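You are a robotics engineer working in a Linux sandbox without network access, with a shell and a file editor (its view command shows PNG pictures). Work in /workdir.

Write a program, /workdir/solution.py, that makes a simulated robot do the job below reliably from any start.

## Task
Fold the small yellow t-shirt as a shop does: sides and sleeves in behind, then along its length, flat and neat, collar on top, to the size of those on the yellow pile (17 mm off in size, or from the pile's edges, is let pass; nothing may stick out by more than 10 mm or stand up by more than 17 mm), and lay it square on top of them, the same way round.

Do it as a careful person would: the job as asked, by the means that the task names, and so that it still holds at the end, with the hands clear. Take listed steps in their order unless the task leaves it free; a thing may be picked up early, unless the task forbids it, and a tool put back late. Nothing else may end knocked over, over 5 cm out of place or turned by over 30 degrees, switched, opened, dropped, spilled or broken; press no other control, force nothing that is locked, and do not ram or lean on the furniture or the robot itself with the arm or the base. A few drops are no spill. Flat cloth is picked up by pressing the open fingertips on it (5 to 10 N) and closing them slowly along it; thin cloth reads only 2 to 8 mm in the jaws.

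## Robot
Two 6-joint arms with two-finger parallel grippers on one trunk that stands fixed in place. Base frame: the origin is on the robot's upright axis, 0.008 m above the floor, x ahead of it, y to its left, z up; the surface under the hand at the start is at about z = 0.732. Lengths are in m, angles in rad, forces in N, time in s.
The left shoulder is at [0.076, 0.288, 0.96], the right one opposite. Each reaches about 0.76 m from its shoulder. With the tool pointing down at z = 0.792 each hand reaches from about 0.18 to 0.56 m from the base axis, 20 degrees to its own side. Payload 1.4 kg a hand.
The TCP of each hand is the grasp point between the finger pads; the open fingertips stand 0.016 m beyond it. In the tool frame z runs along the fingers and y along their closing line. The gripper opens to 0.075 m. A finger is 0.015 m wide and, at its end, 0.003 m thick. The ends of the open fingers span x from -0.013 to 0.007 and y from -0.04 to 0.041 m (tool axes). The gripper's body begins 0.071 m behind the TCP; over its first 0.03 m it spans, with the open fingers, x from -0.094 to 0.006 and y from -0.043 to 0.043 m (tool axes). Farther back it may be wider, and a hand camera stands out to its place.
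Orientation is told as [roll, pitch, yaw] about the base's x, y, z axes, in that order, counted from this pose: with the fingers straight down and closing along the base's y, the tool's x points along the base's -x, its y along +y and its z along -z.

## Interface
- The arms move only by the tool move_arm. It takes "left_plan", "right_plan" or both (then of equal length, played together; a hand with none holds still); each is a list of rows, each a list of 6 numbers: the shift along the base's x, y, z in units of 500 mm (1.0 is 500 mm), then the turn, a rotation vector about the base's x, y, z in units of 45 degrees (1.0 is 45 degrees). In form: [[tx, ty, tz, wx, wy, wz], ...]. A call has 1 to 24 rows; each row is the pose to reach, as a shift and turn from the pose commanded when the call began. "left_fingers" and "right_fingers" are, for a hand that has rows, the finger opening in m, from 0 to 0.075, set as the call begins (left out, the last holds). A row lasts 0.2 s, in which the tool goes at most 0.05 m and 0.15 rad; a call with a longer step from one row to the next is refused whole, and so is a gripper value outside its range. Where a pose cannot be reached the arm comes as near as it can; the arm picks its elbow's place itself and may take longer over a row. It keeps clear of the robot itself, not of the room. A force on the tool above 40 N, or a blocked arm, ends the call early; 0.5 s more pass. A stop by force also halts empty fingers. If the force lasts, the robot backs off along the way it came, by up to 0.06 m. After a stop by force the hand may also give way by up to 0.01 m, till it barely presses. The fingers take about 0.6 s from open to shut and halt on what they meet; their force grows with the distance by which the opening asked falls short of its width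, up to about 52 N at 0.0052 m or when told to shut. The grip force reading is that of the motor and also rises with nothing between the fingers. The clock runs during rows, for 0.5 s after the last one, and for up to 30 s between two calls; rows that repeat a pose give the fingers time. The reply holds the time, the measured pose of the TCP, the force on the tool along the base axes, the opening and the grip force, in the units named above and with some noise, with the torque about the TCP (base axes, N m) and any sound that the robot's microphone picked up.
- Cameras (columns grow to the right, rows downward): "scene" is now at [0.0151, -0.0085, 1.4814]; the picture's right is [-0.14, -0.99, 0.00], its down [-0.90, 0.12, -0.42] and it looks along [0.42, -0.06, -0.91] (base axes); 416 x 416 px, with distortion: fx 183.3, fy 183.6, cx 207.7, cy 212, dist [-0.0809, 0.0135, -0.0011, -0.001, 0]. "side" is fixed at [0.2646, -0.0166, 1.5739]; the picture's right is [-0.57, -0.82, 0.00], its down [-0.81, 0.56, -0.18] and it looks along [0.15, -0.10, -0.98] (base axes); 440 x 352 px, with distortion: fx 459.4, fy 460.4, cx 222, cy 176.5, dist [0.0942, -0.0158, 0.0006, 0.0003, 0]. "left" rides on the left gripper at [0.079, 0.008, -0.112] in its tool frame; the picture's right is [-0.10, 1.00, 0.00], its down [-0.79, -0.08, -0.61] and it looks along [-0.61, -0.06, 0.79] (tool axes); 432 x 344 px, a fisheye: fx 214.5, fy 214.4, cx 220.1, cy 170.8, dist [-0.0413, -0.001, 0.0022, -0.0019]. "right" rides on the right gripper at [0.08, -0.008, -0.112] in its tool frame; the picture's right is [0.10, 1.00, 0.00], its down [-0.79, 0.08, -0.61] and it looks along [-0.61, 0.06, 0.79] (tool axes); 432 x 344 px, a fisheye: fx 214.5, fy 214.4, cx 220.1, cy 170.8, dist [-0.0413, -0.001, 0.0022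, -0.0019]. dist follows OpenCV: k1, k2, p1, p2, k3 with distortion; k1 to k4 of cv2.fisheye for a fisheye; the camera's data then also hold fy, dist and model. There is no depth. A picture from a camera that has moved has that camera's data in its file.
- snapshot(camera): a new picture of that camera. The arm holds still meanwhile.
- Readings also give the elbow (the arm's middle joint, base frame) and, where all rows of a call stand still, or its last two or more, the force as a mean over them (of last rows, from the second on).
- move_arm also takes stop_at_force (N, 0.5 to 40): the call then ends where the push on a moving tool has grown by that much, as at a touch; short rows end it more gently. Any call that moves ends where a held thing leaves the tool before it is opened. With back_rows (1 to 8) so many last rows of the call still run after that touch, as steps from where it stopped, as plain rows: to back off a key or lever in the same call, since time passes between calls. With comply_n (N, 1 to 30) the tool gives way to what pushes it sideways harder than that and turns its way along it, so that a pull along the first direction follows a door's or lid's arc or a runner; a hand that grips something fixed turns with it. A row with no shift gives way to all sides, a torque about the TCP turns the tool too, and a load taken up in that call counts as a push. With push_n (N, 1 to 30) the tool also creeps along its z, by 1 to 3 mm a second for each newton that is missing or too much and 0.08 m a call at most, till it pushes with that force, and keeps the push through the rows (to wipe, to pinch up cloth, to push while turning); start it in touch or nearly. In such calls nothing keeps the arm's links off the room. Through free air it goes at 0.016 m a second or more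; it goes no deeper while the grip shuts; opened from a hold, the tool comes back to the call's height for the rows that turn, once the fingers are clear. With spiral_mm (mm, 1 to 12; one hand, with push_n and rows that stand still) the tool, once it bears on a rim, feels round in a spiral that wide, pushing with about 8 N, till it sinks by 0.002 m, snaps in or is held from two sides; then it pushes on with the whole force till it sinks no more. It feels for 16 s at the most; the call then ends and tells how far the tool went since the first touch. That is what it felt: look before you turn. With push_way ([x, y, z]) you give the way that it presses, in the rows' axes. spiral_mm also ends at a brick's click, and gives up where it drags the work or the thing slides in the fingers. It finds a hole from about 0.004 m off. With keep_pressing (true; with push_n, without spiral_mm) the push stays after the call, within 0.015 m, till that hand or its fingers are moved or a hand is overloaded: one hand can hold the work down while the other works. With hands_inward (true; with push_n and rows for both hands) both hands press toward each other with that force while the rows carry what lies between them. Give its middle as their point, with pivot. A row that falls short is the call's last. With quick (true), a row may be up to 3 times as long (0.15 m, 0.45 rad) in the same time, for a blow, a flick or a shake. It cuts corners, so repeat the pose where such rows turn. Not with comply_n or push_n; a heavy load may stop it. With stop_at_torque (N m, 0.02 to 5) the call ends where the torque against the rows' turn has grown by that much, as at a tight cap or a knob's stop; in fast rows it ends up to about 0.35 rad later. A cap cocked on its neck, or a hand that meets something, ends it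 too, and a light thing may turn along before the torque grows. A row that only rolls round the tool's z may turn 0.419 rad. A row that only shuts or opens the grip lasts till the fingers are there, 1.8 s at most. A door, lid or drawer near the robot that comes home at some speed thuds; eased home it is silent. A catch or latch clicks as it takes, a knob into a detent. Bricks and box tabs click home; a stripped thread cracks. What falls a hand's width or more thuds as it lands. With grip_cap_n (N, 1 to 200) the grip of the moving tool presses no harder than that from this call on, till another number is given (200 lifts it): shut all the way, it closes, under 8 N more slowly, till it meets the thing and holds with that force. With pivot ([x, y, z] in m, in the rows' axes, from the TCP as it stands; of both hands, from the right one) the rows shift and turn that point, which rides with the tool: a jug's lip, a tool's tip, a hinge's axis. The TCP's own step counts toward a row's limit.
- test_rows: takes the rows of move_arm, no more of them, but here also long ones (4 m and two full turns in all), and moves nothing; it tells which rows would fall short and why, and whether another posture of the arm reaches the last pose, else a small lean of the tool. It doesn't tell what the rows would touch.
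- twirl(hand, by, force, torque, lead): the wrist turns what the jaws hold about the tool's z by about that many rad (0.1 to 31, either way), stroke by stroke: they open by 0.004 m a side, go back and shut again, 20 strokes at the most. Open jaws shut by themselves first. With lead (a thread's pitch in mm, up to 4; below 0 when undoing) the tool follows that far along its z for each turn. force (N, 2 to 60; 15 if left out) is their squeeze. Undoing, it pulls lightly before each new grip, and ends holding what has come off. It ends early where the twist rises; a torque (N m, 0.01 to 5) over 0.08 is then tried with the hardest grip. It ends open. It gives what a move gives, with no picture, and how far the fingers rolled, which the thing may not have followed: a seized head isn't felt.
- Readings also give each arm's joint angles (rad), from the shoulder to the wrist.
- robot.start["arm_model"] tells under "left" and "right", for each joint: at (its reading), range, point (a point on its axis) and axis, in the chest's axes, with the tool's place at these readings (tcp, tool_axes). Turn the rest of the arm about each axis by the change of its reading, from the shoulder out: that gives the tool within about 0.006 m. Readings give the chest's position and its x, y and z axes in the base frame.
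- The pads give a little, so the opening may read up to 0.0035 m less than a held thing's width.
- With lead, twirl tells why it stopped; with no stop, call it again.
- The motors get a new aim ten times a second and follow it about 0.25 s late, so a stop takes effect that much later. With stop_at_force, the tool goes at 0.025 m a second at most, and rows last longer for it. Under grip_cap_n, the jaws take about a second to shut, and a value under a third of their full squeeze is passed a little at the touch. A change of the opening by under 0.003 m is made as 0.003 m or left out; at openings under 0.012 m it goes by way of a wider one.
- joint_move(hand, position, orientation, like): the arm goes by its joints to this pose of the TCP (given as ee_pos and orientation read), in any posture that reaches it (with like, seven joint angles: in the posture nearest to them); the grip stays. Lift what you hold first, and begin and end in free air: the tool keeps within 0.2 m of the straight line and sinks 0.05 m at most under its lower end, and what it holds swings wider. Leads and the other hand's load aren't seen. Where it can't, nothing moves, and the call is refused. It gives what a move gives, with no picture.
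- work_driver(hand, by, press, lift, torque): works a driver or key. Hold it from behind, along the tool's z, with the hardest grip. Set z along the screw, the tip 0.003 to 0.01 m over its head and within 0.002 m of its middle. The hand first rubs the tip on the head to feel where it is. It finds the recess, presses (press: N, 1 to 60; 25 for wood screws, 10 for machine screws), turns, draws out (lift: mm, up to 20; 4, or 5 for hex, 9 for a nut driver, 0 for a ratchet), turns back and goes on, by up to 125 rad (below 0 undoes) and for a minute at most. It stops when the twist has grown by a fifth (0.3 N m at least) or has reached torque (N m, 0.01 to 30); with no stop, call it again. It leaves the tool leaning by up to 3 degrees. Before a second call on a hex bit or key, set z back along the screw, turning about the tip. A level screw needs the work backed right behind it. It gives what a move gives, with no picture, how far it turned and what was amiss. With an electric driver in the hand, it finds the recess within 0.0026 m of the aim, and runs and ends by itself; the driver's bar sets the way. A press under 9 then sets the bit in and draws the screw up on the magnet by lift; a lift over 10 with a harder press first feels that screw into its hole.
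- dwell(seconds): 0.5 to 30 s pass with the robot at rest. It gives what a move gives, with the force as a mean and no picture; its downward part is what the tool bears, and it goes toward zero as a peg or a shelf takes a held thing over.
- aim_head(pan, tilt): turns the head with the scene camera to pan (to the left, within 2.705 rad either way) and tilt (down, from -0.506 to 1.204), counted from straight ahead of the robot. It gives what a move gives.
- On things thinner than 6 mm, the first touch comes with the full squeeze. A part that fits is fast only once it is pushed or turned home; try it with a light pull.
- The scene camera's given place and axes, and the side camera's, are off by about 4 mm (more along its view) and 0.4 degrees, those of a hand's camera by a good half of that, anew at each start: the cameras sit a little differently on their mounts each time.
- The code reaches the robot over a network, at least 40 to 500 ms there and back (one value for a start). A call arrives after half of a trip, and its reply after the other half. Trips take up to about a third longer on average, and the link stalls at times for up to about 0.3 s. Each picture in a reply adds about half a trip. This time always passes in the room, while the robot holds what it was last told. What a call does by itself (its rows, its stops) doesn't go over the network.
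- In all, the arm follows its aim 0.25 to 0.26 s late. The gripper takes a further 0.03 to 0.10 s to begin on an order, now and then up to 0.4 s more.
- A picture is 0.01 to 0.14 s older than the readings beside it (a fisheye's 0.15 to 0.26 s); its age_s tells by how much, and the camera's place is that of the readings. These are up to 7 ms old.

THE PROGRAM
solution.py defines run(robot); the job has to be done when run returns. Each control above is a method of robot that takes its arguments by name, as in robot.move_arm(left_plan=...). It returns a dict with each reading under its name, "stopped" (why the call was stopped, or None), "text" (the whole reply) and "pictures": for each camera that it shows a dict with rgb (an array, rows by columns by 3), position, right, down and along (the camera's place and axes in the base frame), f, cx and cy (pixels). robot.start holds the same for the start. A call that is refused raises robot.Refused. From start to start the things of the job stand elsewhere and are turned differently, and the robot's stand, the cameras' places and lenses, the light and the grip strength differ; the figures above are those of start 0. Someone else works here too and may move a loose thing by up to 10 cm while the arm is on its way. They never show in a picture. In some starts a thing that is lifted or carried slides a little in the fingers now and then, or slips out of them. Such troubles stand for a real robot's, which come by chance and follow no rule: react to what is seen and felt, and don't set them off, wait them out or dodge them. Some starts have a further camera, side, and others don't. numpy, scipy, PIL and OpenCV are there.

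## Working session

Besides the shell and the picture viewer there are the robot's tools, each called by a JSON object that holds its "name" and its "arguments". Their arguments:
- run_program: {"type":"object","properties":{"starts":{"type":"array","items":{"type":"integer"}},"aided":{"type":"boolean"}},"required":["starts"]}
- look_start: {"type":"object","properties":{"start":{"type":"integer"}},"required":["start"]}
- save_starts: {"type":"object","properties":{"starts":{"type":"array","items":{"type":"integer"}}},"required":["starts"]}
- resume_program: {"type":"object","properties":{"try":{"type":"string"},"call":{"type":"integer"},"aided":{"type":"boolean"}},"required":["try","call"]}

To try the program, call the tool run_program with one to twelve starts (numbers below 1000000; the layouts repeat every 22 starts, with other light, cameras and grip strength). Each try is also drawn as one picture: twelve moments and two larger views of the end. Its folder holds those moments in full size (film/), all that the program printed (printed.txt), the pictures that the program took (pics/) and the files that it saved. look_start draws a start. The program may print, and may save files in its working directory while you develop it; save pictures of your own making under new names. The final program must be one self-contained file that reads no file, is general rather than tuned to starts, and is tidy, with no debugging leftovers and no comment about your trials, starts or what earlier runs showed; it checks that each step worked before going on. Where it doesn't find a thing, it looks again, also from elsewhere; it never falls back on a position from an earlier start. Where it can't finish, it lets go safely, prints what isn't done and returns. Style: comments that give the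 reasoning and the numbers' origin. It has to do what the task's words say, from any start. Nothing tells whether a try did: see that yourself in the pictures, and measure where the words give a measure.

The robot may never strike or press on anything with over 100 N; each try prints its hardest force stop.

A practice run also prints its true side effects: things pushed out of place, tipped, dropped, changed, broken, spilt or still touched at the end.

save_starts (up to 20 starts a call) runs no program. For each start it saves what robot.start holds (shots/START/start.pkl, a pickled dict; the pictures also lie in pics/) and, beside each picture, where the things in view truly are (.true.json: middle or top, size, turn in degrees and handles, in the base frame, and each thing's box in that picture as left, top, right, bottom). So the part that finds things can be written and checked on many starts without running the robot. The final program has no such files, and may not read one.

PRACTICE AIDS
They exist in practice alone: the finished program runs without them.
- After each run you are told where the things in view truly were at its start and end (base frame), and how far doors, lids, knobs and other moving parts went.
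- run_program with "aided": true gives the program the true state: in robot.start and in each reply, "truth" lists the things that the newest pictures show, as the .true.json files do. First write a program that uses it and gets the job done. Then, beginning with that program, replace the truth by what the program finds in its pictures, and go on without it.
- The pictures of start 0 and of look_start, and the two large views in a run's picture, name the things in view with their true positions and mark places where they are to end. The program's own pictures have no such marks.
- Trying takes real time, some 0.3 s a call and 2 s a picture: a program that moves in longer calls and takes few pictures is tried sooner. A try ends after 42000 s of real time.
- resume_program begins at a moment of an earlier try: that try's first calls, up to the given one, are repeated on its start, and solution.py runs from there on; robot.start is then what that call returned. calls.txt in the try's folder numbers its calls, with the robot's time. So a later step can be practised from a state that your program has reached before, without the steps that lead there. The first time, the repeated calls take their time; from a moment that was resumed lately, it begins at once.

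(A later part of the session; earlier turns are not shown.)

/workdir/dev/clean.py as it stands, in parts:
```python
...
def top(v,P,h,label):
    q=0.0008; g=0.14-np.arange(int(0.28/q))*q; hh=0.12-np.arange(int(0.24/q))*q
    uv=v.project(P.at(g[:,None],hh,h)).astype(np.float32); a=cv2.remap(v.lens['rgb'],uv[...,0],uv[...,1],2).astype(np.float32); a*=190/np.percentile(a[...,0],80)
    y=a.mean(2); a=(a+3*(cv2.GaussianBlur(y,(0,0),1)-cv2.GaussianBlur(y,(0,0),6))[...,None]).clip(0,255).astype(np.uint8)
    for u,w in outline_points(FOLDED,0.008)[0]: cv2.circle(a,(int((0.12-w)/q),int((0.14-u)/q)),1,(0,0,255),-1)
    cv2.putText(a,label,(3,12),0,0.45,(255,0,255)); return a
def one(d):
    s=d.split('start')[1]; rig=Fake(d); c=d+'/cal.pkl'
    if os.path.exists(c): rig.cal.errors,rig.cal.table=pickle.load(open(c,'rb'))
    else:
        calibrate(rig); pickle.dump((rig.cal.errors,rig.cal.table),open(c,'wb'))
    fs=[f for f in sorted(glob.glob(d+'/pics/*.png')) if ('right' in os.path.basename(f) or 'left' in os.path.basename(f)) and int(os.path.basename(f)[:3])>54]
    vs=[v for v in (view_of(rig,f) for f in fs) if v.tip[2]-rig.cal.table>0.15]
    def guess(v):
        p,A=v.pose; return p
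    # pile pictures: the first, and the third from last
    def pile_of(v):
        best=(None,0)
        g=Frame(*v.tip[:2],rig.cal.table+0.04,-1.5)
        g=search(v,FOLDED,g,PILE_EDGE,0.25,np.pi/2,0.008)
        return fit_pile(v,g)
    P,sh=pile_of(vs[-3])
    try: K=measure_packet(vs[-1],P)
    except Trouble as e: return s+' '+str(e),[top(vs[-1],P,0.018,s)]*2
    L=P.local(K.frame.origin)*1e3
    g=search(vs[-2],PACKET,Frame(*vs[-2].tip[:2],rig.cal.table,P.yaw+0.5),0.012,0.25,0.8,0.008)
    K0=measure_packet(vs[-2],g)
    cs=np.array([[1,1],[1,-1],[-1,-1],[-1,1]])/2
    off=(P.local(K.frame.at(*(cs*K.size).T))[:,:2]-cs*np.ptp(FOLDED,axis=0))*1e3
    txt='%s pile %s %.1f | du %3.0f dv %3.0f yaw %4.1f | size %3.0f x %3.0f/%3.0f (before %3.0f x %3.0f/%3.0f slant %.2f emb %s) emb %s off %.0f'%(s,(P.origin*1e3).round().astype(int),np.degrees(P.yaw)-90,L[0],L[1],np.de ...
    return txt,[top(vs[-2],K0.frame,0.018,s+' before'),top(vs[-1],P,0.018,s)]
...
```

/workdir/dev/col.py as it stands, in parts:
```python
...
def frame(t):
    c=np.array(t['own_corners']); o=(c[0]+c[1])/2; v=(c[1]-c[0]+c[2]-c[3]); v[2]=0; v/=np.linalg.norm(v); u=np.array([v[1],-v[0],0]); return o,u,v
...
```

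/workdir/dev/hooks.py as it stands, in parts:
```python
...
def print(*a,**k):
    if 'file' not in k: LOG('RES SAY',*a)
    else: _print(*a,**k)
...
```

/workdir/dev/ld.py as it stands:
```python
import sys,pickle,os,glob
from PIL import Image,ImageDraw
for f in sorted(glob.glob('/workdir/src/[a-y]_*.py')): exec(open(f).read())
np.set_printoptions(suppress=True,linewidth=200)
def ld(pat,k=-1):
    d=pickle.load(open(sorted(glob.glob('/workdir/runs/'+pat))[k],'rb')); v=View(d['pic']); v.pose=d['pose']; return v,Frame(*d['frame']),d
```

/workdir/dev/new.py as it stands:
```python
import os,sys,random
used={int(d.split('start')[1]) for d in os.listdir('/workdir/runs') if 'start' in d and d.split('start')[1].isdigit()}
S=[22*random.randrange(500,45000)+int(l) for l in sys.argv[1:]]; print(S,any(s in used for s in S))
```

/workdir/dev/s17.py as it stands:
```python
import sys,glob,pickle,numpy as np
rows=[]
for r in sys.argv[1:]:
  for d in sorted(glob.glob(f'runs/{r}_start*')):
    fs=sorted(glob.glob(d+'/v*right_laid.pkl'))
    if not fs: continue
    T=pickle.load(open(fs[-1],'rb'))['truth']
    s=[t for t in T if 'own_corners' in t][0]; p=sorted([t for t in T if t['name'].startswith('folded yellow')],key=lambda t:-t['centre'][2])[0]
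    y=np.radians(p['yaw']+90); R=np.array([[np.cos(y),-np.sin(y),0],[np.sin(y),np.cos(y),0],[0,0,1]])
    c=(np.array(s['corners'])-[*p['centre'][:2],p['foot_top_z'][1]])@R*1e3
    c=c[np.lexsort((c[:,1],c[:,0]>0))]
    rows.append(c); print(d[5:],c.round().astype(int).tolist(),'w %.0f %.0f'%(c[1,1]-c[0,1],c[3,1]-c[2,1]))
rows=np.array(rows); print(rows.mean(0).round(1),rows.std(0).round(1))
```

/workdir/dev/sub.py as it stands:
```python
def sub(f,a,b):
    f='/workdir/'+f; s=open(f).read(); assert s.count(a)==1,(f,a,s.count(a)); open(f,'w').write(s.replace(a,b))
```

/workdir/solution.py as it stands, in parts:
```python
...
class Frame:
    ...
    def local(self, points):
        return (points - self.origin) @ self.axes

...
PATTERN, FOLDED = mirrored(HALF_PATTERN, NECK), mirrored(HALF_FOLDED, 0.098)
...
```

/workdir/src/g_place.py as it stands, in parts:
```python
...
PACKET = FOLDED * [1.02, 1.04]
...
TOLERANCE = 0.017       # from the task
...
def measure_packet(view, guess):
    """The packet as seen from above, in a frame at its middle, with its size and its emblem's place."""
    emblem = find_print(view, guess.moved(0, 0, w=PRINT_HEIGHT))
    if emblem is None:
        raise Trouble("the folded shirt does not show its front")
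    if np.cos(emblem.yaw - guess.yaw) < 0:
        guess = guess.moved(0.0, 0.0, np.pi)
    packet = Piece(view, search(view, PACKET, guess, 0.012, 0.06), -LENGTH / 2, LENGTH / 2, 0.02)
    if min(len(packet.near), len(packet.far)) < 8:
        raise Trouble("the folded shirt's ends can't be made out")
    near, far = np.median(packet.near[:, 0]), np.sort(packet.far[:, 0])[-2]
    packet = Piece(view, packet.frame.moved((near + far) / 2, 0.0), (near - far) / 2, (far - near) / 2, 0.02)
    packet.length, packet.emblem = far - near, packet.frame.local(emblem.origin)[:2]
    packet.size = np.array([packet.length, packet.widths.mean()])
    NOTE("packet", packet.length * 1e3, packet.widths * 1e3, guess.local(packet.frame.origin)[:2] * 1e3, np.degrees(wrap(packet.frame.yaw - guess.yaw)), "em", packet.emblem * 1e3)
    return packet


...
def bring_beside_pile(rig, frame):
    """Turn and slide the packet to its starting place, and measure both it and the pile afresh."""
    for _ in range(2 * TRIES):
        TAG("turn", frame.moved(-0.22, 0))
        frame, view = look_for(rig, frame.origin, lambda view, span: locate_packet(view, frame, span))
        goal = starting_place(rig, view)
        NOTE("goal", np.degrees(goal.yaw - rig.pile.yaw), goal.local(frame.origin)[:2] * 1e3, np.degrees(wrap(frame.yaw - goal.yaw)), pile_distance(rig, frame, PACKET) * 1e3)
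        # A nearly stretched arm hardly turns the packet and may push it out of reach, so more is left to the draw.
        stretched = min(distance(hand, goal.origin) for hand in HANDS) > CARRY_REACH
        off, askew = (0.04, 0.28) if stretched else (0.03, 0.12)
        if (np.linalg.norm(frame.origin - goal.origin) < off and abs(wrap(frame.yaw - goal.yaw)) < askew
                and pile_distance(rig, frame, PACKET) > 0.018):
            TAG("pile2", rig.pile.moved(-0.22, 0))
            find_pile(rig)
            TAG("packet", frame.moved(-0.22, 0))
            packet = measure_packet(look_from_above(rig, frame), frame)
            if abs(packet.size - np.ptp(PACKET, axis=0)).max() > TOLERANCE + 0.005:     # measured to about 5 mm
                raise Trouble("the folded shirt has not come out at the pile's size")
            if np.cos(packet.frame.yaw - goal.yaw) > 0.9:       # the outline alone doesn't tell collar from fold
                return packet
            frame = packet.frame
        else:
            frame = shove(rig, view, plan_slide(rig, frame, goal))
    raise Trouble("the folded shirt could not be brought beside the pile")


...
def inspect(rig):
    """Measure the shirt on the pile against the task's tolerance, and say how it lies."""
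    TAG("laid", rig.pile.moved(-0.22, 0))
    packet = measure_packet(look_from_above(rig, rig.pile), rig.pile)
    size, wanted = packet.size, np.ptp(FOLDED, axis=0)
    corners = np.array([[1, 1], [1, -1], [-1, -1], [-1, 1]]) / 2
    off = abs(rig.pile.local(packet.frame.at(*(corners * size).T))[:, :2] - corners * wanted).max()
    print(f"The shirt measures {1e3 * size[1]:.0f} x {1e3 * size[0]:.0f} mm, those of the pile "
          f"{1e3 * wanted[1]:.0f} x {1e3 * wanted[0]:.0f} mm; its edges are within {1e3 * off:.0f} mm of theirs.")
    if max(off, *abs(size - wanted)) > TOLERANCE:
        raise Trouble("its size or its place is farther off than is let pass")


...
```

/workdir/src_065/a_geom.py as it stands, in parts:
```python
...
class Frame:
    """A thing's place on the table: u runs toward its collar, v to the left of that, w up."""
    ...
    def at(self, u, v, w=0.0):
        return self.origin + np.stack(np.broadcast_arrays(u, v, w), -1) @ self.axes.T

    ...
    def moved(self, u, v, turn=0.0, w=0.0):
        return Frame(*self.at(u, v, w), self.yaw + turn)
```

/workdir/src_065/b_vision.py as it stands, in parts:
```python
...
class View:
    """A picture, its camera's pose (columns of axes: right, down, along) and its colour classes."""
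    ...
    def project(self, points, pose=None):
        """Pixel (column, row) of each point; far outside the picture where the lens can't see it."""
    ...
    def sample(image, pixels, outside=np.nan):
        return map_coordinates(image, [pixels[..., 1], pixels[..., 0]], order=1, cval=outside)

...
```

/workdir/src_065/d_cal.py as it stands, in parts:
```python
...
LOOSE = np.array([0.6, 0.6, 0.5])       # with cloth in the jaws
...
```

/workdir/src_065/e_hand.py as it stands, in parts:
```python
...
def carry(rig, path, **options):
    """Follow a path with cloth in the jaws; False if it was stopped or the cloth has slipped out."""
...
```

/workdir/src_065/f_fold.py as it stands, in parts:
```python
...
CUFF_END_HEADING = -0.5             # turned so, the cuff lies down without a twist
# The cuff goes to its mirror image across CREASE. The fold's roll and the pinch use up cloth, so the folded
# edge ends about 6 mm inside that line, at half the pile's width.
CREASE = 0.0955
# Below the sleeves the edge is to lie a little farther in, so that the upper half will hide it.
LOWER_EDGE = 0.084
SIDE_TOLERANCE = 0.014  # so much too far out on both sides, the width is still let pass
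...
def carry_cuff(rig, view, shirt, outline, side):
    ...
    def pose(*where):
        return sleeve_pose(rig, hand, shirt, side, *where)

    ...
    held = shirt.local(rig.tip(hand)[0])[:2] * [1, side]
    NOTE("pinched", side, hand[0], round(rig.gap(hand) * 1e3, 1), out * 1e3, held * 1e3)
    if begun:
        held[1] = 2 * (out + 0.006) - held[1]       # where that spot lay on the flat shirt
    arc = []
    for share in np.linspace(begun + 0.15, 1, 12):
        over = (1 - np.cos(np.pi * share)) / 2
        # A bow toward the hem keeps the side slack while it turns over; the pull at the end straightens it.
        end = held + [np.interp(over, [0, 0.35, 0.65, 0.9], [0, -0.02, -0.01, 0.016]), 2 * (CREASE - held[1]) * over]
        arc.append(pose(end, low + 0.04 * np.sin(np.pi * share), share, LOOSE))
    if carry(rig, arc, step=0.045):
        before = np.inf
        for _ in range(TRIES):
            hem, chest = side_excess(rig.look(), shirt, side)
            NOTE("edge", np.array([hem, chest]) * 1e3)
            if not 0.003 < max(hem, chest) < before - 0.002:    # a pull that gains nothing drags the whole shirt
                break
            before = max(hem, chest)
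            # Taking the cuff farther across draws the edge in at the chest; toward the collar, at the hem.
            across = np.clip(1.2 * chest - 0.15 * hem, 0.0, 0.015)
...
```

```bash
cd /workdir && python3 - <<'E'
exec(open('dev/sub.py').read())
sub('src/f_fold.py',"[0, -0.02, -0.01, 0.016])","[0, -0.02, -0.01, PULL])")
sub('src/f_fold.py',"""    if carry(rig, arc, step=0.045):
""","""    if LATE:
        end = end + [LATE, 0.0]
        arc.append(pose(end, low, 1, LOOSE))
    if carry(rig, arc, step=0.045):
""")
sub('src/f_fold.py',"CREASE = 0.0955\n","CREASE = 0.0955\nPULL, LATE = 0.016, 0.0\n")
E
cat > /tmp/var.py <<'E'
VAR={s:dict(CREASE=0.093,PULL=0.012) for s in (26,283,35,39,42,45)}
VAR.update({s:dict(CREASE=0.0945,PULL=0.003,LATE=0.012) for s in (28,30,38,40,43,59)})
E
dev/mk.sh /tmp/var.py
```

```text
(no output)
```

{"name": "run_program", "arguments": {"starts": [26,283,35,39,42,45,28,30,38,40,43,59], "aided": true}}

```text
start 26: the program ran to its end; ended at 213 s after 142 calls; force stops 0; side effects: none; picture: runs/068_start26/film.png
truly, at the start (base frame, m): small yellow t-shirt middle [0.431, -0.02, 0.749], its own corners (two of the hem, then the upper outer ends) [[0.196, -0.182, 0.749], [0.203, 0.151, 0.749], [0.55, 0.229, 0.749], [0.54, -0.275, 0.75]], the middle of its top edge [0.634, -0.025, 0.748], 100% lying open; folded yellow t-shirt middle [0.369, -0.49, 0.778], turned -87.0 degrees; folded yellow t-shirt middle [0.381, -0.483, 0.757], turned -90.0 degrees
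truly, at the end (base frame, m): small yellow t-shirt middle [0.365, -0.489, 0.801], its own corners (two of the hem, then the upper outer ends) [[0.436, -0.443, 0.794], [0.437, -0.541, 0.794], [0.381, -0.453, 0.8], [0.424, -0.531, 0.808]], the middle of its top edge [0.482, -0.484, 0.789], 28% lying open; folded yellow t-shirt middle [0.369, -0.491, 0.778], turned -87.0 degrees; folded yellow t-shirt middle [0.381, -0.483, 0.757], turned -90.0 degrees

start 283: the program ran to its end; ended at 231 s after 150 calls; force stops 0; side effects: none; picture: runs/068_start283/film.png
truly, at the start (base frame, m): small yellow t-shirt middle [0.449, -0.004, 0.741], its own corners (two of the hem, then the upper outer ends) [[0.207, -0.155, 0.74], [0.229, 0.178, 0.741], [0.58, 0.24, 0.741], [0.546, -0.263, 0.741]], the middle of its top edge [0.651, -0.017, 0.74], 100% lying open; folded yellow t-shirt middle [0.341, -0.481, 0.77], turned -123.0 degrees; folded yellow t-shirt middle [0.351, -0.478, 0.748], turned -126.0 degrees
truly, at the end (base frame, m): small yellow t-shirt middle [0.343, -0.468, 0.793], its own corners (two of the hem, then the upper outer ends) [[0.428, -0.486, 0.785], [0.38, -0.554, 0.785], [0.369, -0.443, 0.789], [0.364, -0.515, 0.792]], the middle of its top edge [0.44, -0.529, 0.782], 27% lying open; folded yellow t-shirt middle [0.341, -0.481, 0.77], turned -123.0 degrees; folded yellow t-shirt middle [0.351, -0.478, 0.748], turned -126.0 degrees

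start 35: the program ran to its end; ended at 312 s after 164 calls; force stops 0; side effects: none; picture: runs/068_start35/film.png
truly, at the start (base frame, m): small yellow t-shirt middle [0.483, -0.062, 0.75], its own corners (two of the hem, then the upper outer ends) [[0.211, -0.15, 0.749], [0.313, 0.167, 0.749], [0.669, 0.144, 0.75], [0.515, -0.337, 0.75]], the middle of its top edge [0.676, -0.124, 0.749], 100% lying open; folded yellow t-shirt middle [0.396, -0.555, 0.778], turned -128.0 degrees; folded yellow t-shirt middle [0.405, -0.553, 0.757], turned -131.0 degrees
truly, at the end (base frame, m): small yellow t-shirt middle [0.393, -0.551, 0.801], its own corners (two of the hem, then the upper outer ends) [[0.485, -0.562, 0.794], [0.407, -0.646, 0.793], [0.42, -0.544, 0.794], [0.405, -0.613, 0.809]], the middle of its top edge [0.481, -0.626, 0.79], 28% lying open; folded yellow t-shirt middle [0.396, -0.555, 0.778], turned -128.0 degrees; folded yellow t-shirt middle [0.405, -0.553, 0.757], turned -131.0 degrees

start 39: the program ran to its end; ended at 295 s after 169 calls; force stops 0; side effects: none; picture: runs/068_start39/film.png
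truly, at the start (base frame, m): small yellow t-shirt middle [0.464, 0.092, 0.747], its own corners (two of the hem, then the upper outer ends) [[0.219, -0.055, 0.747], [0.247, 0.277, 0.747], [0.6, 0.333, 0.748], [0.557, -0.17, 0.748]], the middle of its top edge [0.666, 0.074, 0.747], 100% lying open; folded yellow t-shirt middle [0.488, -0.368, 0.776], turned -89.0 degrees; folded yellow t-shirt middle [0.498, -0.367, 0.755], turned -91.0 degrees
truly, at the end (base frame, m): small yellow t-shirt middle [0.479, -0.365, 0.799], its own corners (two of the hem, then the upper outer ends) [[0.552, -0.322, 0.793], [0.544, -0.416, 0.792], [0.484, -0.36, 0.791], [0.53, -0.398, 0.801]], the middle of its top edge [0.599, -0.365, 0.788], 29% lying open

start 42: the program ran to its end; ended at 276 s after 160 calls; force stops 0; side effects: none; picture: runs/068_start42/film.png
truly, at the start (base frame, m): small yellow t-shirt middle [0.461, 0.221, 0.738], its own corners (two of the hem, then the upper outer ends) [[0.242, 0.037, 0.737], [0.217, 0.369, 0.738], [0.555, 0.482, 0.738], [0.594, -0.022, 0.739]], the middle of its top edge [0.662, 0.237, 0.737], 100% lying open; folded yellow t-shirt middle [0.497, -0.31, 0.767], turned -80.0 degrees; folded yellow t-shirt middle [0.506, -0.305, 0.746], turned -83.0 degrees
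truly, at the end (base frame, m): small yellow t-shirt middle [0.487, -0.314, 0.79], its own corners (two of the hem, then the upper outer ends) [[0.557, -0.247, 0.783], [0.565, -0.356, 0.782], [0.511, -0.262, 0.793], [0.534, -0.35, 0.794]], the middle of its top edge [0.6, -0.293, 0.782], 27% lying open

start 45: the program ran to its end; ended at 320 s after 179 calls; force stops 0; side effects: none; picture: runs/068_start45/film.png
truly, at the start (base frame, m): small yellow t-shirt middle [0.501, 0.154, 0.736], its own corners (two of the hem, then the upper outer ends) [[0.296, -0.044, 0.735], [0.248, 0.285, 0.736], [0.578, 0.42, 0.736], [0.651, -0.079, 0.736]], the middle of its top edge [0.702, 0.183, 0.735], 100% lying open; folded yellow t-shirt middle [0.5, -0.231, 0.765], turned -101.0 degrees; folded yellow t-shirt middle [0.508, -0.226, 0.743], turned -104.0 degrees
truly, at the end (base frame, m): small yellow t-shirt middle [0.496, -0.231, 0.787], its own corners (two of the hem, then the upper outer ends) [[0.586, -0.226, 0.783], [0.556, -0.283, 0.78], [0.544, -0.186, 0.784], [0.534, -0.292, 0.792]], the middle of its top edge [0.608, -0.261, 0.776], 28% lying open

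start 28: the program ran to its end; ended at 335 s after 185 calls; force stops 0; side effects: none; picture: runs/068_start28/film.png
truly, at the start (base frame, m): small yellow t-shirt middle [0.57, 0.146, 0.752], its own corners (two of the hem, then the upper outer ends) [[0.367, -0.055, 0.751], [0.315, 0.274, 0.751], [0.643, 0.413, 0.752], [0.722, -0.085, 0.752]], the middle of its top edge [0.77, 0.178, 0.751], 100% lying open
truly, at the end (base frame, m): small yellow t-shirt middle [0.549, -0.311, 0.803], its own corners (two of the hem, then the upper outer ends) [[0.616, -0.234, 0.796], [0.64, -0.36, 0.795], [0.56, -0.248, 0.802], [0.599, -0.345, 0.809]], the middle of its top edge [0.655, -0.269, 0.793], 27% lying open

start 30: the program ran to its end; ended at 222 s after 141 calls; force stops 0; side effects: none; picture: runs/068_start30/film.png
truly, at the start (base frame, m): small yellow t-shirt middle [0.475, 0.029, 0.74], its own corners (two of the hem, then the upper outer ends) [[0.229, -0.115, 0.74], [0.26, 0.217, 0.74], [0.612, 0.27, 0.741], [0.566, -0.232, 0.741]], the middle of its top edge [0.677, 0.011, 0.74], 100% lying open; folded yellow t-shirt middle [0.346, -0.423, 0.769], turned -86.0 degrees; folded yellow t-shirt middle [0.358, -0.412, 0.748], turned -88.0 degrees
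truly, at the end (base frame, m): small yellow t-shirt middle [0.338, -0.415, 0.793], its own corners (two of the hem, then the upper outer ends) [[0.41, -0.349, 0.785], [0.417, -0.464, 0.785], [0.335, -0.389, 0.785], [0.382, -0.45, 0.798]], the middle of its top edge [0.453, -0.412, 0.781], 27% lying open; folded yellow t-shirt middle [0.346, -0.423, 0.769], turned -86.0 degrees; folded yellow t-shirt middle [0.358, -0.412, 0.748], turned -88.0 degrees

start 38: the program ran to its end; ended at 261 s after 136 calls; force stops 0; side effects: none; picture: runs/068_start38/film.png
truly, at the start (base frame, m): small yellow t-shirt middle [0.437, 0.082, 0.747], its own corners (two of the hem, then the upper outer ends) [[0.175, -0.031, 0.747], [0.246, 0.295, 0.747], [0.603, 0.304, 0.748], [0.495, -0.189, 0.748]], the middle of its top edge [0.635, 0.039, 0.747], 100% lying open; folded yellow t-shirt middle [0.365, -0.341, 0.776], turned -96.0 degrees; folded yellow t-shirt middle [0.375, -0.345, 0.755], turned -99.0 degrees
truly, at the end (base frame, m): small yellow t-shirt middle [0.36, -0.332, 0.799], its own corners (two of the hem, then the upper outer ends) [[0.441, -0.254, 0.793], [0.44, -0.387, 0.792], [0.394, -0.28, 0.798], [0.406, -0.387, 0.809]], the middle of its top edge [0.469, -0.342, 0.788], 27% lying open; folded yellow t-shirt middle [0.365, -0.341, 0.776], turned -96.0 degrees; folded yellow t-shirt middle [0.375, -0.345, 0.755], turned -99.0 degrees

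start 40: the program ran to its end; ended at 278 s after 166 calls; force stops 0; side effects: none; picture: runs/068_start40/film.png
truly, at the start (base frame, m): small yellow t-shirt middle [0.495, 0.086, 0.75], its own corners (two of the hem, then the upper outer ends) [[0.294, -0.116, 0.75], [0.239, 0.212, 0.75], [0.566, 0.354, 0.751], [0.65, -0.144, 0.751]], the middle of its top edge [0.695, 0.12, 0.75], 100% lying open; folded yellow t-shirt middle [0.407, -0.403, 0.779], turned -73.0 degrees; folded yellow t-shirt middle [0.417, -0.391, 0.758], turned -75.0 degrees
truly, at the end (base frame, m): small yellow t-shirt middle [0.4, -0.4, 0.802], its own corners (two of the hem, then the upper outer ends) [[0.456, -0.313, 0.795], [0.486, -0.427, 0.794], [0.412, -0.362, 0.795], [0.463, -0.439, 0.811]], the middle of its top edge [0.508, -0.365, 0.791], 26% lying open; folded yellow t-shirt middle [0.407, -0.403, 0.779], turned -73.0 degrees; folded yellow t-shirt middle [0.417, -0.391, 0.758], turned -75.0 degrees

start 43: the program ran to its end; ended at 241 s after 150 calls; force stops 0; side effects: none; picture: runs/068_start43/film.png
truly, at the start (base frame, m): small yellow t-shirt middle [0.482, 0.057, 0.741], its own corners (two of the hem, then the upper outer ends) [[0.211, -0.032, 0.74], [0.311, 0.286, 0.741], [0.667, 0.264, 0.741], [0.516, -0.218, 0.741]], the middle of its top edge [0.675, -0.004, 0.74], 100% lying open; folded yellow t-shirt middle [0.343, -0.442, 0.77], turned -98.0 degrees; folded yellow t-shirt middle [0.353, -0.441, 0.748], turned -101.0 degrees
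truly, at the end (base frame, m): small yellow t-shirt middle [0.34, -0.437, 0.793], its own corners (two of the hem, then the upper outer ends) [[0.432, -0.384, 0.786], [0.413, -0.507, 0.785], [0.372, -0.39, 0.793], [0.379, -0.49, 0.804]], the middle of its top edge [0.451, -0.451, 0.782], 27% lying open; folded yellow t-shirt middle [0.343, -0.442, 0.77], turned -98.0 degrees; folded yellow t-shirt middle [0.353, -0.441, 0.748], turned -101.0 degrees

start 59: the program ran to its end; ended at 297 s after 166 calls; force stops 0; side effects: none; picture: runs/068_start59/film.png
truly, at the start (base frame, m): small yellow t-shirt middle [0.507, -0.111, 0.752], its own corners (two of the hem, then the upper outer ends) [[0.248, -0.232, 0.751], [0.31, 0.096, 0.752], [0.667, 0.115, 0.752], [0.572, -0.381, 0.753]], the middle of its top edge [0.706, -0.149, 0.751], 100% lying open; folded yellow t-shirt middle [0.356, -0.585, 0.781], turned -126.0 degrees; folded yellow t-shirt middle [0.365, -0.582, 0.76], turned -129.0 degrees
truly, at the end (base frame, m): small yellow t-shirt middle [0.342, -0.578, 0.803], its own corners (two of the hem, then the upper outer ends) [[0.438, -0.582, 0.797], [0.355, -0.673, 0.796], [0.333, -0.572, 0.797], [0.358, -0.645, 0.808]], the middle of its top edge [0.44, -0.641, 0.793], 28% lying open; folded yellow t-shirt middle [0.356, -0.585, 0.781], turned -126.0 degrees; folded yellow t-shirt middle [0.365, -0.582, 0.76], turned -129.0 degrees
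```

```bash
cd /workdir; cat > dev/w.sh <<'E'
r=$1; shift
for s in "$@"; do d=runs/${r}_start$s; echo "$s $(grep -h 'RES edge' $d/log.txt | cut -c9- | tr -d '\n') $(grep -h 'RES strip' $d/log.txt | tail -1 | cut -c20-) | $(grep -h 'RES packet' $d/log.txt | tail -2| cut -c11-25 | tr '\n' '|') $(grep -h 'RES top' $d/log.txt | tail -1 | cut -c4-) $(grep -h 'RES SAY' $d/log.txt | grep -o 'within [0-9]*\|Done\|Not done.*\|again' | tr '\n' ' ')"; done
E
bash dev/w.sh 068 26 283 35 39 42 45 28 30 38 40 43 59; echo; bash dev/w.sh 055 26 283 35 39 42 45 28 30 38 40 43 59; python3 dev/s17.py 068; cat dev/fin.py | head -30
```

```text
26  [2 -2] [3 -1] [2 -1]  [85 85 83 85 84] [85 85 84 85 84] |  223 [166 184] | 220 [167 182] |  top 38 within 7 Done 
283  [1 -2] [3 -1]  [87 84 83 85 87] [83 85 85 85 84] |  222 [170 188] | 214 [171 189] |  top 34 within 12 Done 
35  [0 -1] [19 13] [0 0]  [84 83 85 87 90] [80 83 86 87 88] |  214 [171 195] | 216 [176 189] |  top 34 within 6 Done 
39  [12 7] [4 -2] [1 -5] [1 2]  [86 84 86 86 86] [86 84 87 86 86] |  231 [178 182] | 224 [177 184] |  top 32 within 6 Done 
42  [-1 -2] [4 -2] [4 -2]  [87 83 82 85 87] [81 83 85 85 82] |  219 [172 185] | 218 [175 185] |  top 34 within 6 Done 
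45  [-1 -1] [5 0] [3 -1]  [81 81 82 84 83] [81 80 83 82 84] |  221 [164 184] | 221 [169 186] |  top 31 within 8 Done 
28  [2 0] [0 1]  [99 86 70 82 87] [75 80 87 84 81] |  222 [175 194] | 220 [169 186] |  top 31 within 13 Done 
30  [1 -3] [2 -1]  [85 83 84 84 84] [85 83 84 84 83] |  222 [167 177] | 217 [170 181] |  top 38 within 7 Done 
38  [-3 -1] [4 -2] [2 -2]  [84 83 82 84 86] [79 84 84 84 82] |  224 [171 177] | 216 [173 182] |  top 38 within 18 Not done: laying the shirt square on the pile (its size or its place is farther off than is let pass). 
40  [13 4] [0 -4] [4 -2] [0 -1]  [85 81 82 82 83] [83 82 82 84 81] |  219 [163 178] | 215 [165 179] |  top 34 within 8 Done 
43  [-2 -2] [2 -1]  [83 83 83 84 84] [82 83 83 84 84] |  224 [169 180] | 216 [169 184] |  top 38 within 9 Done 
59  [3 -5] [7 1] [3 0]  [90 84 85 85 83] [89 84 84 84 83] |  223 [175 202] | 222 [172 189] |  top 34 within 8 Done 

26  [-3 0] [1 1]  [85 86 85 90 90] [84 85 87 88 90] |  227 [183 188] | 223 [188 195] |  top 35 within 14 Done 
283  [-5 -1] [-5 1]  [83 83 84 87 90] [82 85 84 87 89] |  226 [170 190] | 223 [174 191] |  top 35 within 12 Done 
35  [1 -1] [15 10] [2 -2]  [90 84 77 86 93] [73 83 86 86 84] |  216 [171 198] | 216 [175 192] |  top 33 within 7 Done 
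39  [0 6] [-2 1] [0 1]  [81 85 88 89 88] [85 83 88 87 91] |  220 [177 190] | 219 [174 190] |  top 33 within 9 Done 
42  [2 -2] [2 1]  [87 84 83 86 88] [83 84 86 86 85] |  220 [175 194] | 216 [179 193] |  top 36 within 10 Done 
45  [-1 -1] [13 10] [-4 -1]  [79 78 80 86 88] [76 77 82 85 89] |  224 [166 189] | 226 [168 195] |  top 33 within 10 Done 
28  [1 1] [2 0]  [92 86 84 87 89] [85 86 87 88 88] |  221 [186 202] | 221 [175 200] |  top 32 within 12 Done 
30  [-7 0] [-2 0]  [84 83 84 88 89] [84 82 85 87 90] |  227 [173 190] | 219 [176 188] |  top 36 within 10 Done 
38  [-13 0] [3 -1]  [83 81 81 88 90] [76 82 85 85 88] |  223 [175 183] | 222 [176 184] |  top 36 within 11 Done 
40  [3 2] [1 -1] [-1 0]  [83 83 86 86 89] [84 83 83 86 87] |  213 [172 191] | 213 [178 190] |  top 31 again within 6 Done 
43  [-5 -2] [3 0] [3 0]  [87 83 83 87 88] [82 84 84 85 87] |  225 [172 188] | 218 [171 195] |  top 35 within 5 Done 
59  [-9 -1] [13 7] [-1 -3]  [81 81 83 88 88] [83 82 83 86 91] |  225 [174 198] | 219 [174 195] |  top 32 within 7 Done 
068_start26 [[-107, -78, 13], [-100, 85, 5], [107, -78, 7], [105, 96, 10]] w 164 173
068_start28 [[-120, -73, 16], [-121, 93, 9], [84, -79, 3], [81, 91, 19]] w 166 170
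068_start283 [[-103, -68, 19], [-105, 89, 13], [105, -69, 15], [99, 103, 19]] w 158 173
068_start30 [[-107, -74, 8], [-109, 88, 12], [107, -67, 18], [99, 90, 8]] w 162 157
068_start35 [[-109, -71, 23], [-103, 91, 8], [96, -91, 3], [107, 85, 10]] w 162 176
068_start38 [[-99, -78, 13], [-111, 80, 21], [103, -68, 27], [93, 97, 16]] w 158 165
068_start39 [[-106, -77, 15], [-110, 89, 20], [109, -84, 10], [105, 95, 10]] w 166 179
068_start40 [[-105, -74, 4], [-110, 83, 22], [106, -74, 13], [98, 95, 15]] w 157 169
068_start42 [[-108, -82, 18], [-110, 82, 8], [94, -95, 6], [96, 88, 6]] w 164 182
068_start43 [[-103, -77, 13], [-109, 85, 17], [101, -80, 20], [98, 98, 21]] w 162 177
068_start45 [[-108, -78, 8], [-100, 79, 13], [103, -89, 6], [108, 85, 17]] w 157 174
068_start59 [[-112, -83, 17], [-113, 77, 9], [98, -72, 5], [89, 95, 9]] w 160 168
[[-107.5  -76.2   13.9]
 [-108.4   85.2   13.1]
 [ 101.   -78.8   11.1]
 [  98.1   93.2   13.3]] [[4.9 3.9 5.1]
 [5.8 4.8 5.5]
 [6.7 9.  7.3]
 [7.5 5.3 4.8]]
"""fin.py RUN: the last hand picture of each start, straightened, from the pics folder"""
exec(open('/workdir/dev/ld.py').read())
import json
def pic(f):
    d=json.load(open(f[:-3]+'json')); d['rgb']=np.array(Image.open(f).convert('RGB')); return d
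if __name__=='__main__':
    ims=[]
    for d in sorted(glob.glob(f'/workdir/runs/{sys.argv[1]}_start*'),key=lambda s:int(s.split('start')[1])):
        f=sorted(glob.glob(d+'/pics/*right.png'))[-1]; a=np.array(Image.open(f).convert('RGB'))[:200,100:340]
        a=cv2.resize(np.ascontiguousarray(np.rot90(a)),None,fx=1.5,fy=1.5,interpolation=2); a=(a*(205/np.percentile(a[...,0],90))).clip(0,255).astype(np.uint8)
        cv2.putText(a,d.split('start')[1],(3,14),0,0.5,(255,0,255)); ims.append(a)
    ims+=[ims[0]*0]*(-len(ims)%6)
    Image.fromarray(np.vstack([np.hstack(ims[k:k+6]) for k in range(0,len(ims),6)])).save('/tmp/a.png')
```

```bash
cd /workdir && cat > dev/s18.py <<'E'
"""end views of a DEV run in the pile's frame (program's own), with silhouettes"""
import sys
A=sys.argv[1:]
src=open('/workdir/dev/clean.py').read().split("ds=sorted")[0]; exec(src)
def sil(v,F,h):
    g=np.stack(np.meshgrid(*[np.arange(-150,151)*1e-3]*2,indexing='ij'),-1)
    m=np.nan_to_num(v.sample(v.yellow,v.project(F.at(g[...,0],g[...,1],h))),nan=-1)>0
    m=cv2.morphologyEx(np.uint8(m),cv2.MORPH_OPEN,np.ones((4,4),np.uint8))
    n,lab,st,_=cv2.connectedComponentsWithStats(m); return g[lab==1+st[1:,4].argmax()]*1e3
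ims=[]
for s in A[1:]:
    d=pickle.load(open(sorted(glob.glob(f'runs/{A[0]}_start{s}/v*right_laid.pkl'))[-1],'rb'))
    v=View(d['pic']); v.pose=d['pose']; P=Frame(*d['frame']).moved(0.22,0)
    b=sil(v,P,0.016); print(s,np.sort(cv2.minAreaRect(np.float32(b))[1]).round(),'over fold,right,collar,left',np.concatenate([[-108,-90]-b.min(0),b.max(0)-[108,90]]).round())
    ims.append(top(v,P,0.016,s))
ims+=[ims[0]*0]*(-len(ims)%6)
Image.fromarray(np.vstack([np.hstack(ims[k:k+6]) for k in range(0,len(ims),6)])).save('/tmp/a.png')
E
python3 dev/s18.py 068 26 283 35 39 42 45 28 30 38 40 43 59; for s in 38 28 283; do grep 'RES at\|RES packet' runs/068_start$s/log.txt | cut -c5- | tr '\n' '|'; echo; done
```

```text
packet 224 [171 177] [2 5] 0.4 em [-10 -1]|at [102 9] 16.2|at [74 5] 8.1|at [46 0] 7.5|at [16 1] -0.2|at [2 0] 2.5|packet 216 [173 182] [3 6] 5.3 em [-12 -7]|
packet 222 [175 194] [4 1] -0.6 em [-7 1]|at [106 27] 19.0|at [84 13] 24.9|at [56 4] 15.9|at [26 4] 8.6|at [12 6] 8.3|at [1 7] 11.0|at [-7 11] -0.3|packet 220 [169 186] [-10 3] -1.1 em [-11 -3]|
packet 222 [170 188] [1 5] 0.3 em [-3 -2]|at [108 4] 13.5|at [75 3] 2.4|at [45 -3] 2.8|at [17 0] -4.7|at [0 -3] -0.6|packet 214 [171 189] [5 8] 1.9 em [-10 -8]|Traceback (most recent call last):
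  File "/workdir/dev/s18.py", line 12, in <module>
    d=pickle.load(open(sorted(glob.glob(f'runs/{A[0]}_start{s}/v*right_laid.pkl'))[-1],'rb'))
                       ~~~~~~~~~~~~~~~~~~~~~~~~~~~~~~~~~~~~~~~~~~~~~~~~~~~~~~~~~~~^^^^
IndexError: list index out of range
```

View /tmp/a.png

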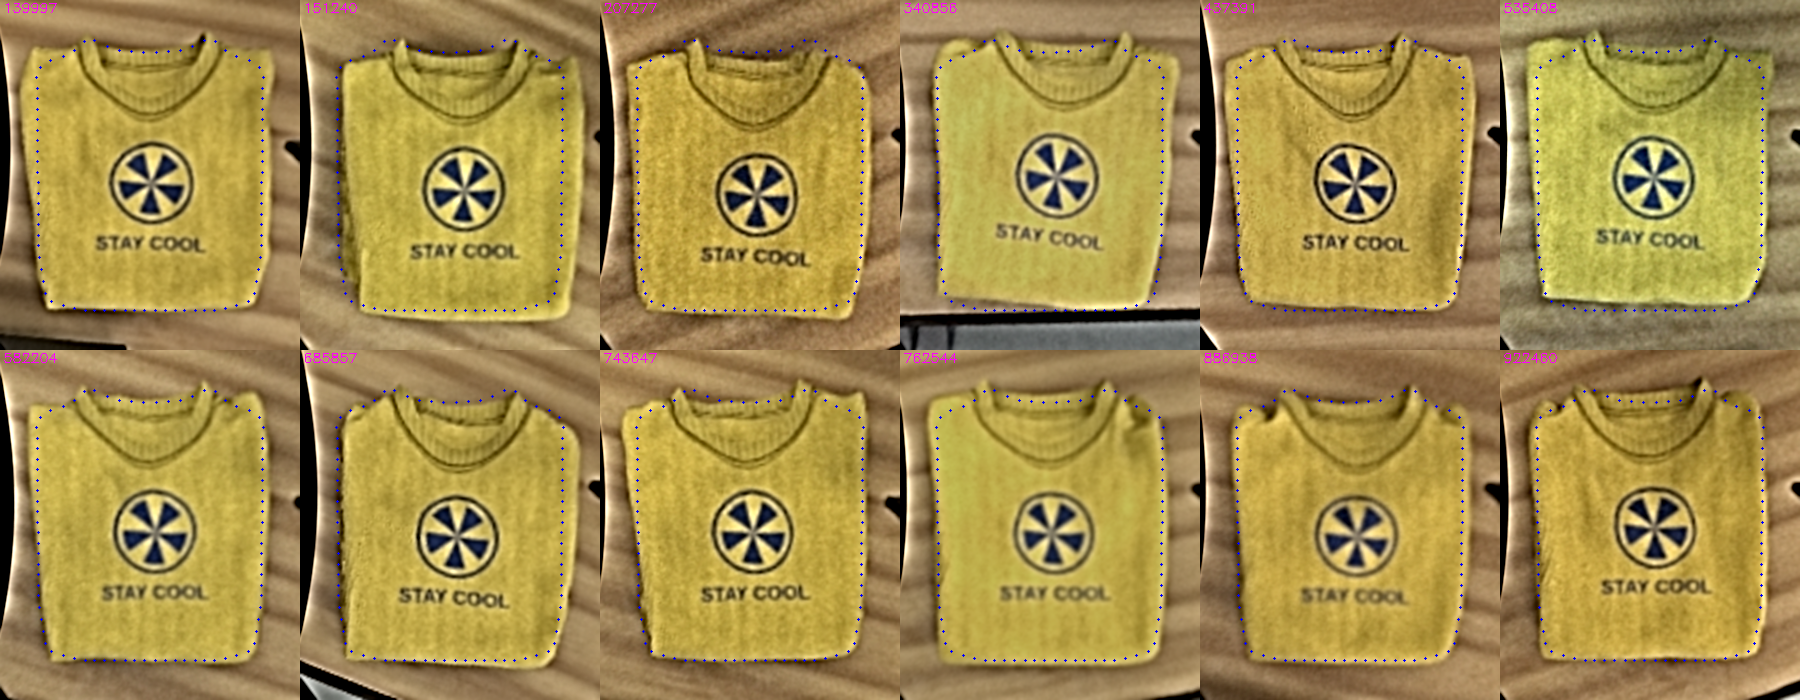

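```bash
cd /workdir && sed -i 's/^A=sys.argv\[1:\]//; s/in A\[1:\]/in ARGS[1:]/; s/{A\[0\]}/{ARGS[0]}/; s#f'"'"'runs/#f'"'"'/workdir/runs/#' dev/s18.py && python3 dev/s18.py 068 26 283 35 39 42 45 28 30 38 40 43 59
```

```text
26 [183. 225.] over fold,right,collar,left [-2. -1. 11.  4.]
283 [191. 219.] over fold,right,collar,left [-4. -6.  7. 17.]
35 [190. 220.] over fold,right,collar,left [0. 6. 8. 4.]
39 [186. 228.] over fold,right,collar,left [3. 0. 9. 6.]
42 [185. 220.] over fold,right,collar,left [ 2.  6.  2. -1.]
45 [187. 224.] over fold,right,collar,left [ 1.  5. 11.  0.]
28 [191. 223.] over fold,right,collar,left [14.  4. -6.  7.]
30 [181. 220.] over fold,right,collar,left [ 0. -4.  4.  5.]
38 [184. 219.] over fold,right,collar,left [ 2. -2.  5. 13.]
40 [181. 218.] over fold,right,collar,left [-1. -4.  3.  5.]
43 [186. 221.] over fold,right,collar,left [-3. -2.  8.  8.]
59 [191. 222.] over fold,right,collar,left [7. 4. 0. 6.]
```

View /tmp/a.png

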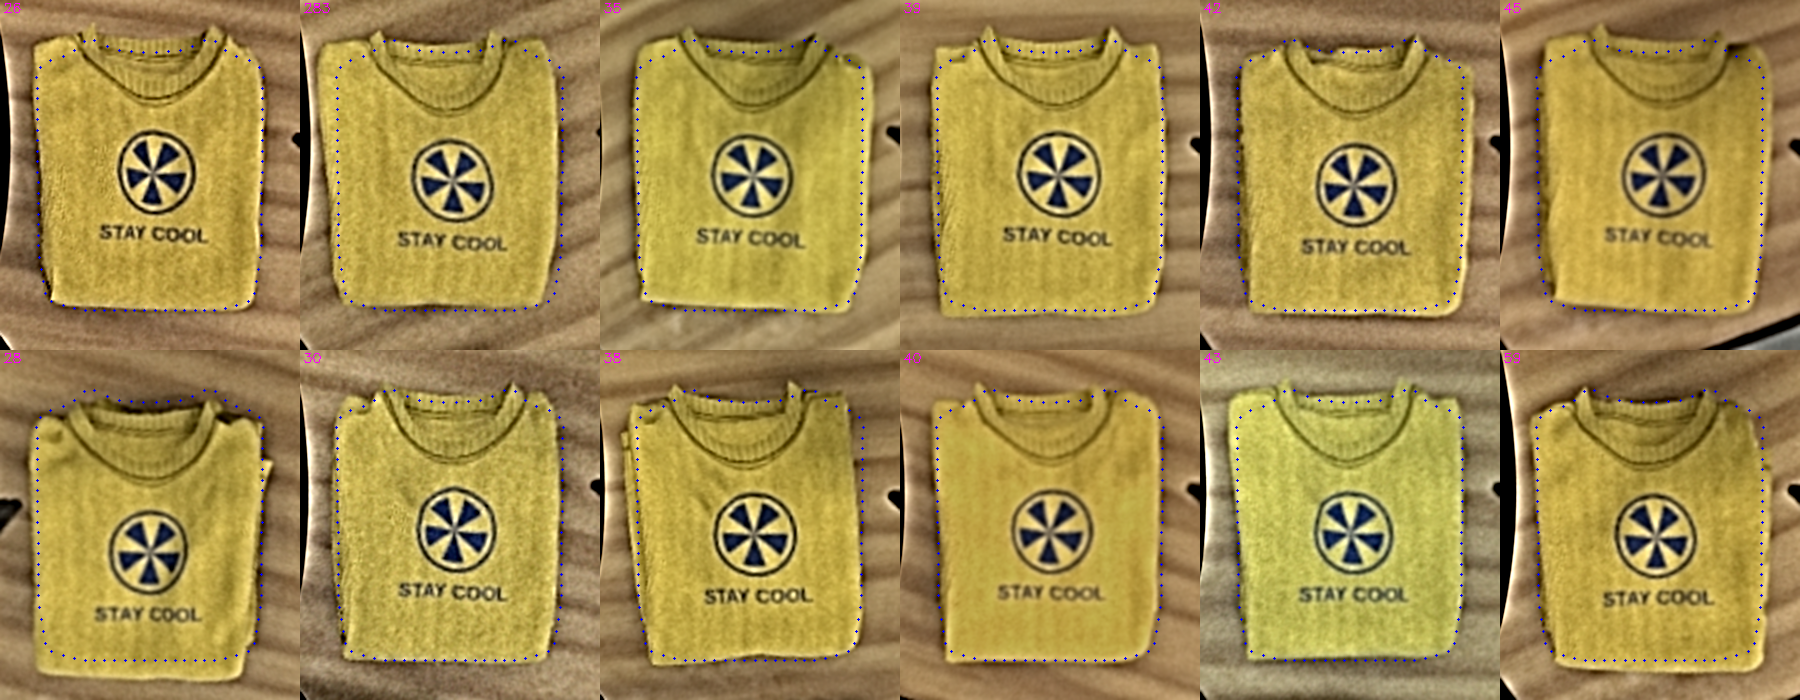

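```bash
cd /workdir && cp src_065/f_fold.py src/f_fold.py && python3 - <<'E'
exec(open('dev/sub.py').read())
sub('src/f_fold.py',"[0, -0.02, -0.01, 0.016])","[0, -0.02, -0.01, 0.013])")
sub('src/f_fold.py',"""# The cuff goes to its mirror image across CREASE. The fold's roll and the pinch use up cloth, so the folded
# edge ends about 6 mm inside that line, at half the pile's width.
CREASE = 0.0955
""","""# The cuff goes to its mirror image across CREASE. The fold's roll and the pinch use up cloth, so the folded
# edge ends about 3 mm inside that line once it lies flat, at half the pile's width.
CREASE = 0.0933
""")
sub('src/g_place.py',"""    size, wanted = packet.size, np.ptp(FOLDED, axis=0)
    corners = np.array([[1, 1], [1, -1], [-1, -1], [-1, 1]]) / 2
    off = abs(rig.pile.local(packet.frame.at(*(corners * size).T))[:, :2] - corners * wanted).max()
""","""    size, wanted = np.array([packet.length, packet.widths.max()]), np.ptp(FOLDED, axis=0)
    halves = np.array([[-1, -1], [-1, 1], [1, -1], [1, 1]]) / 2
    corners = packet.frame.at(halves[:, 0] * packet.length, halves[:, 1] * packet.widths.repeat(2))
    off = abs(rig.pile.local(corners)[:, :2] - halves * wanted).max()
""")
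sub('src/g_place.py',"""    packet.size = np.array([packet.length, packet.widths.mean()])
""","")
sub('src/g_place.py',"""            if abs(packet.size - np.ptp(PACKET, axis=0)).max() > TOLERANCE + 0.005:     # measured to about 5 mm
""","""            size = np.array([packet.length, packet.widths.mean()])
            if abs(size - np.ptp(PACKET, axis=0)).max() > TOLERANCE + 0.005:    # measured to about 5 mm
""")
sub('dev/clean.py',"(cs*K.size)","(cs*[K.length,K.widths.mean()])")
E
grep -n "CREASE\|packet.size" src/*.py; dev/final.sh; cp solution.py solution_069.py; cp -r src src_069; diff solution_065.py solution.py; python3 dev/new.py 0 1 2 3 4 5 6 7 8 9 10 11
```

```text
src/f_fold.py:12:# The cuff goes to its mirror image across CREASE. The fold's roll and the pinch use up cloth, so the folded
src/f_fold.py:14:CREASE = 0.0933
src/f_fold.py:82:        end = held + [np.interp(over, [0, 0.35, 0.65, 0.9], [0, -0.02, -0.01, 0.013]), 2 * (CREASE - held[1]) * over]
src/f_fold.py:124:        if max(sleeve_end(view, shirt, side) - CREASE, *side_excess(view, shirt, side)) < SIDE_TOLERANCE:
 1514 10414 78464 solution.py
985,986c985,986
< # edge ends about 6 mm inside that line, at half the pile's width.
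< CREASE = 0.0955
---
> # edge ends about 3 mm inside that line once it lies flat, at half the pile's width.
> CREASE = 0.0933
1053c1053
<         end = held + [np.interp(over, [0, 0.35, 0.65, 0.9], [0, -0.02, -0.01, 0.016]), 2 * (CREASE - held[1]) * over]
---
>         end = held + [np.interp(over, [0, 0.35, 0.65, 0.9], [0, -0.02, -0.01, 0.013]), 2 * (CREASE - held[1]) * over]
1302d1301
<     packet.size = np.array([packet.length, packet.widths.mean()])
1362c1361,1362
<             if abs(packet.size - np.ptp(PACKET, axis=0)).max() > TOLERANCE + 0.005:     # measured to about 5 mm
---
>             size = np.array([packet.length, packet.widths.mean()])
>             if abs(size - np.ptp(PACKET, axis=0)).max() > TOLERANCE + 0.005:    # measured to about 5 mm
1479,1481c1479,1482
<     size, wanted = packet.size, np.ptp(FOLDED, axis=0)
<     corners = np.array([[1, 1], [1, -1], [-1, -1], [-1, 1]]) / 2
<     off = abs(rig.pile.local(packet.frame.at(*(corners * size).T))[:, :2] - corners * wanted).max()
---
>     size, wanted = np.array([packet.length, packet.widths.max()]), np.ptp(FOLDED, axis=0)
>     halves = np.array([[-1, -1], [-1, 1], [1, -1], [1, 1]]) / 2
>     corners = packet.frame.at(halves[:, 0] * packet.length, halves[:, 1] * packet.widths.repeat(2))
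>     off = abs(rig.pile.local(corners)[:, :2] - halves * wanted).max()
[439186, 479249, 299686, 638091, 212392, 955751, 448256, 597461, 400738, 864829, 517054, 872971] False
```

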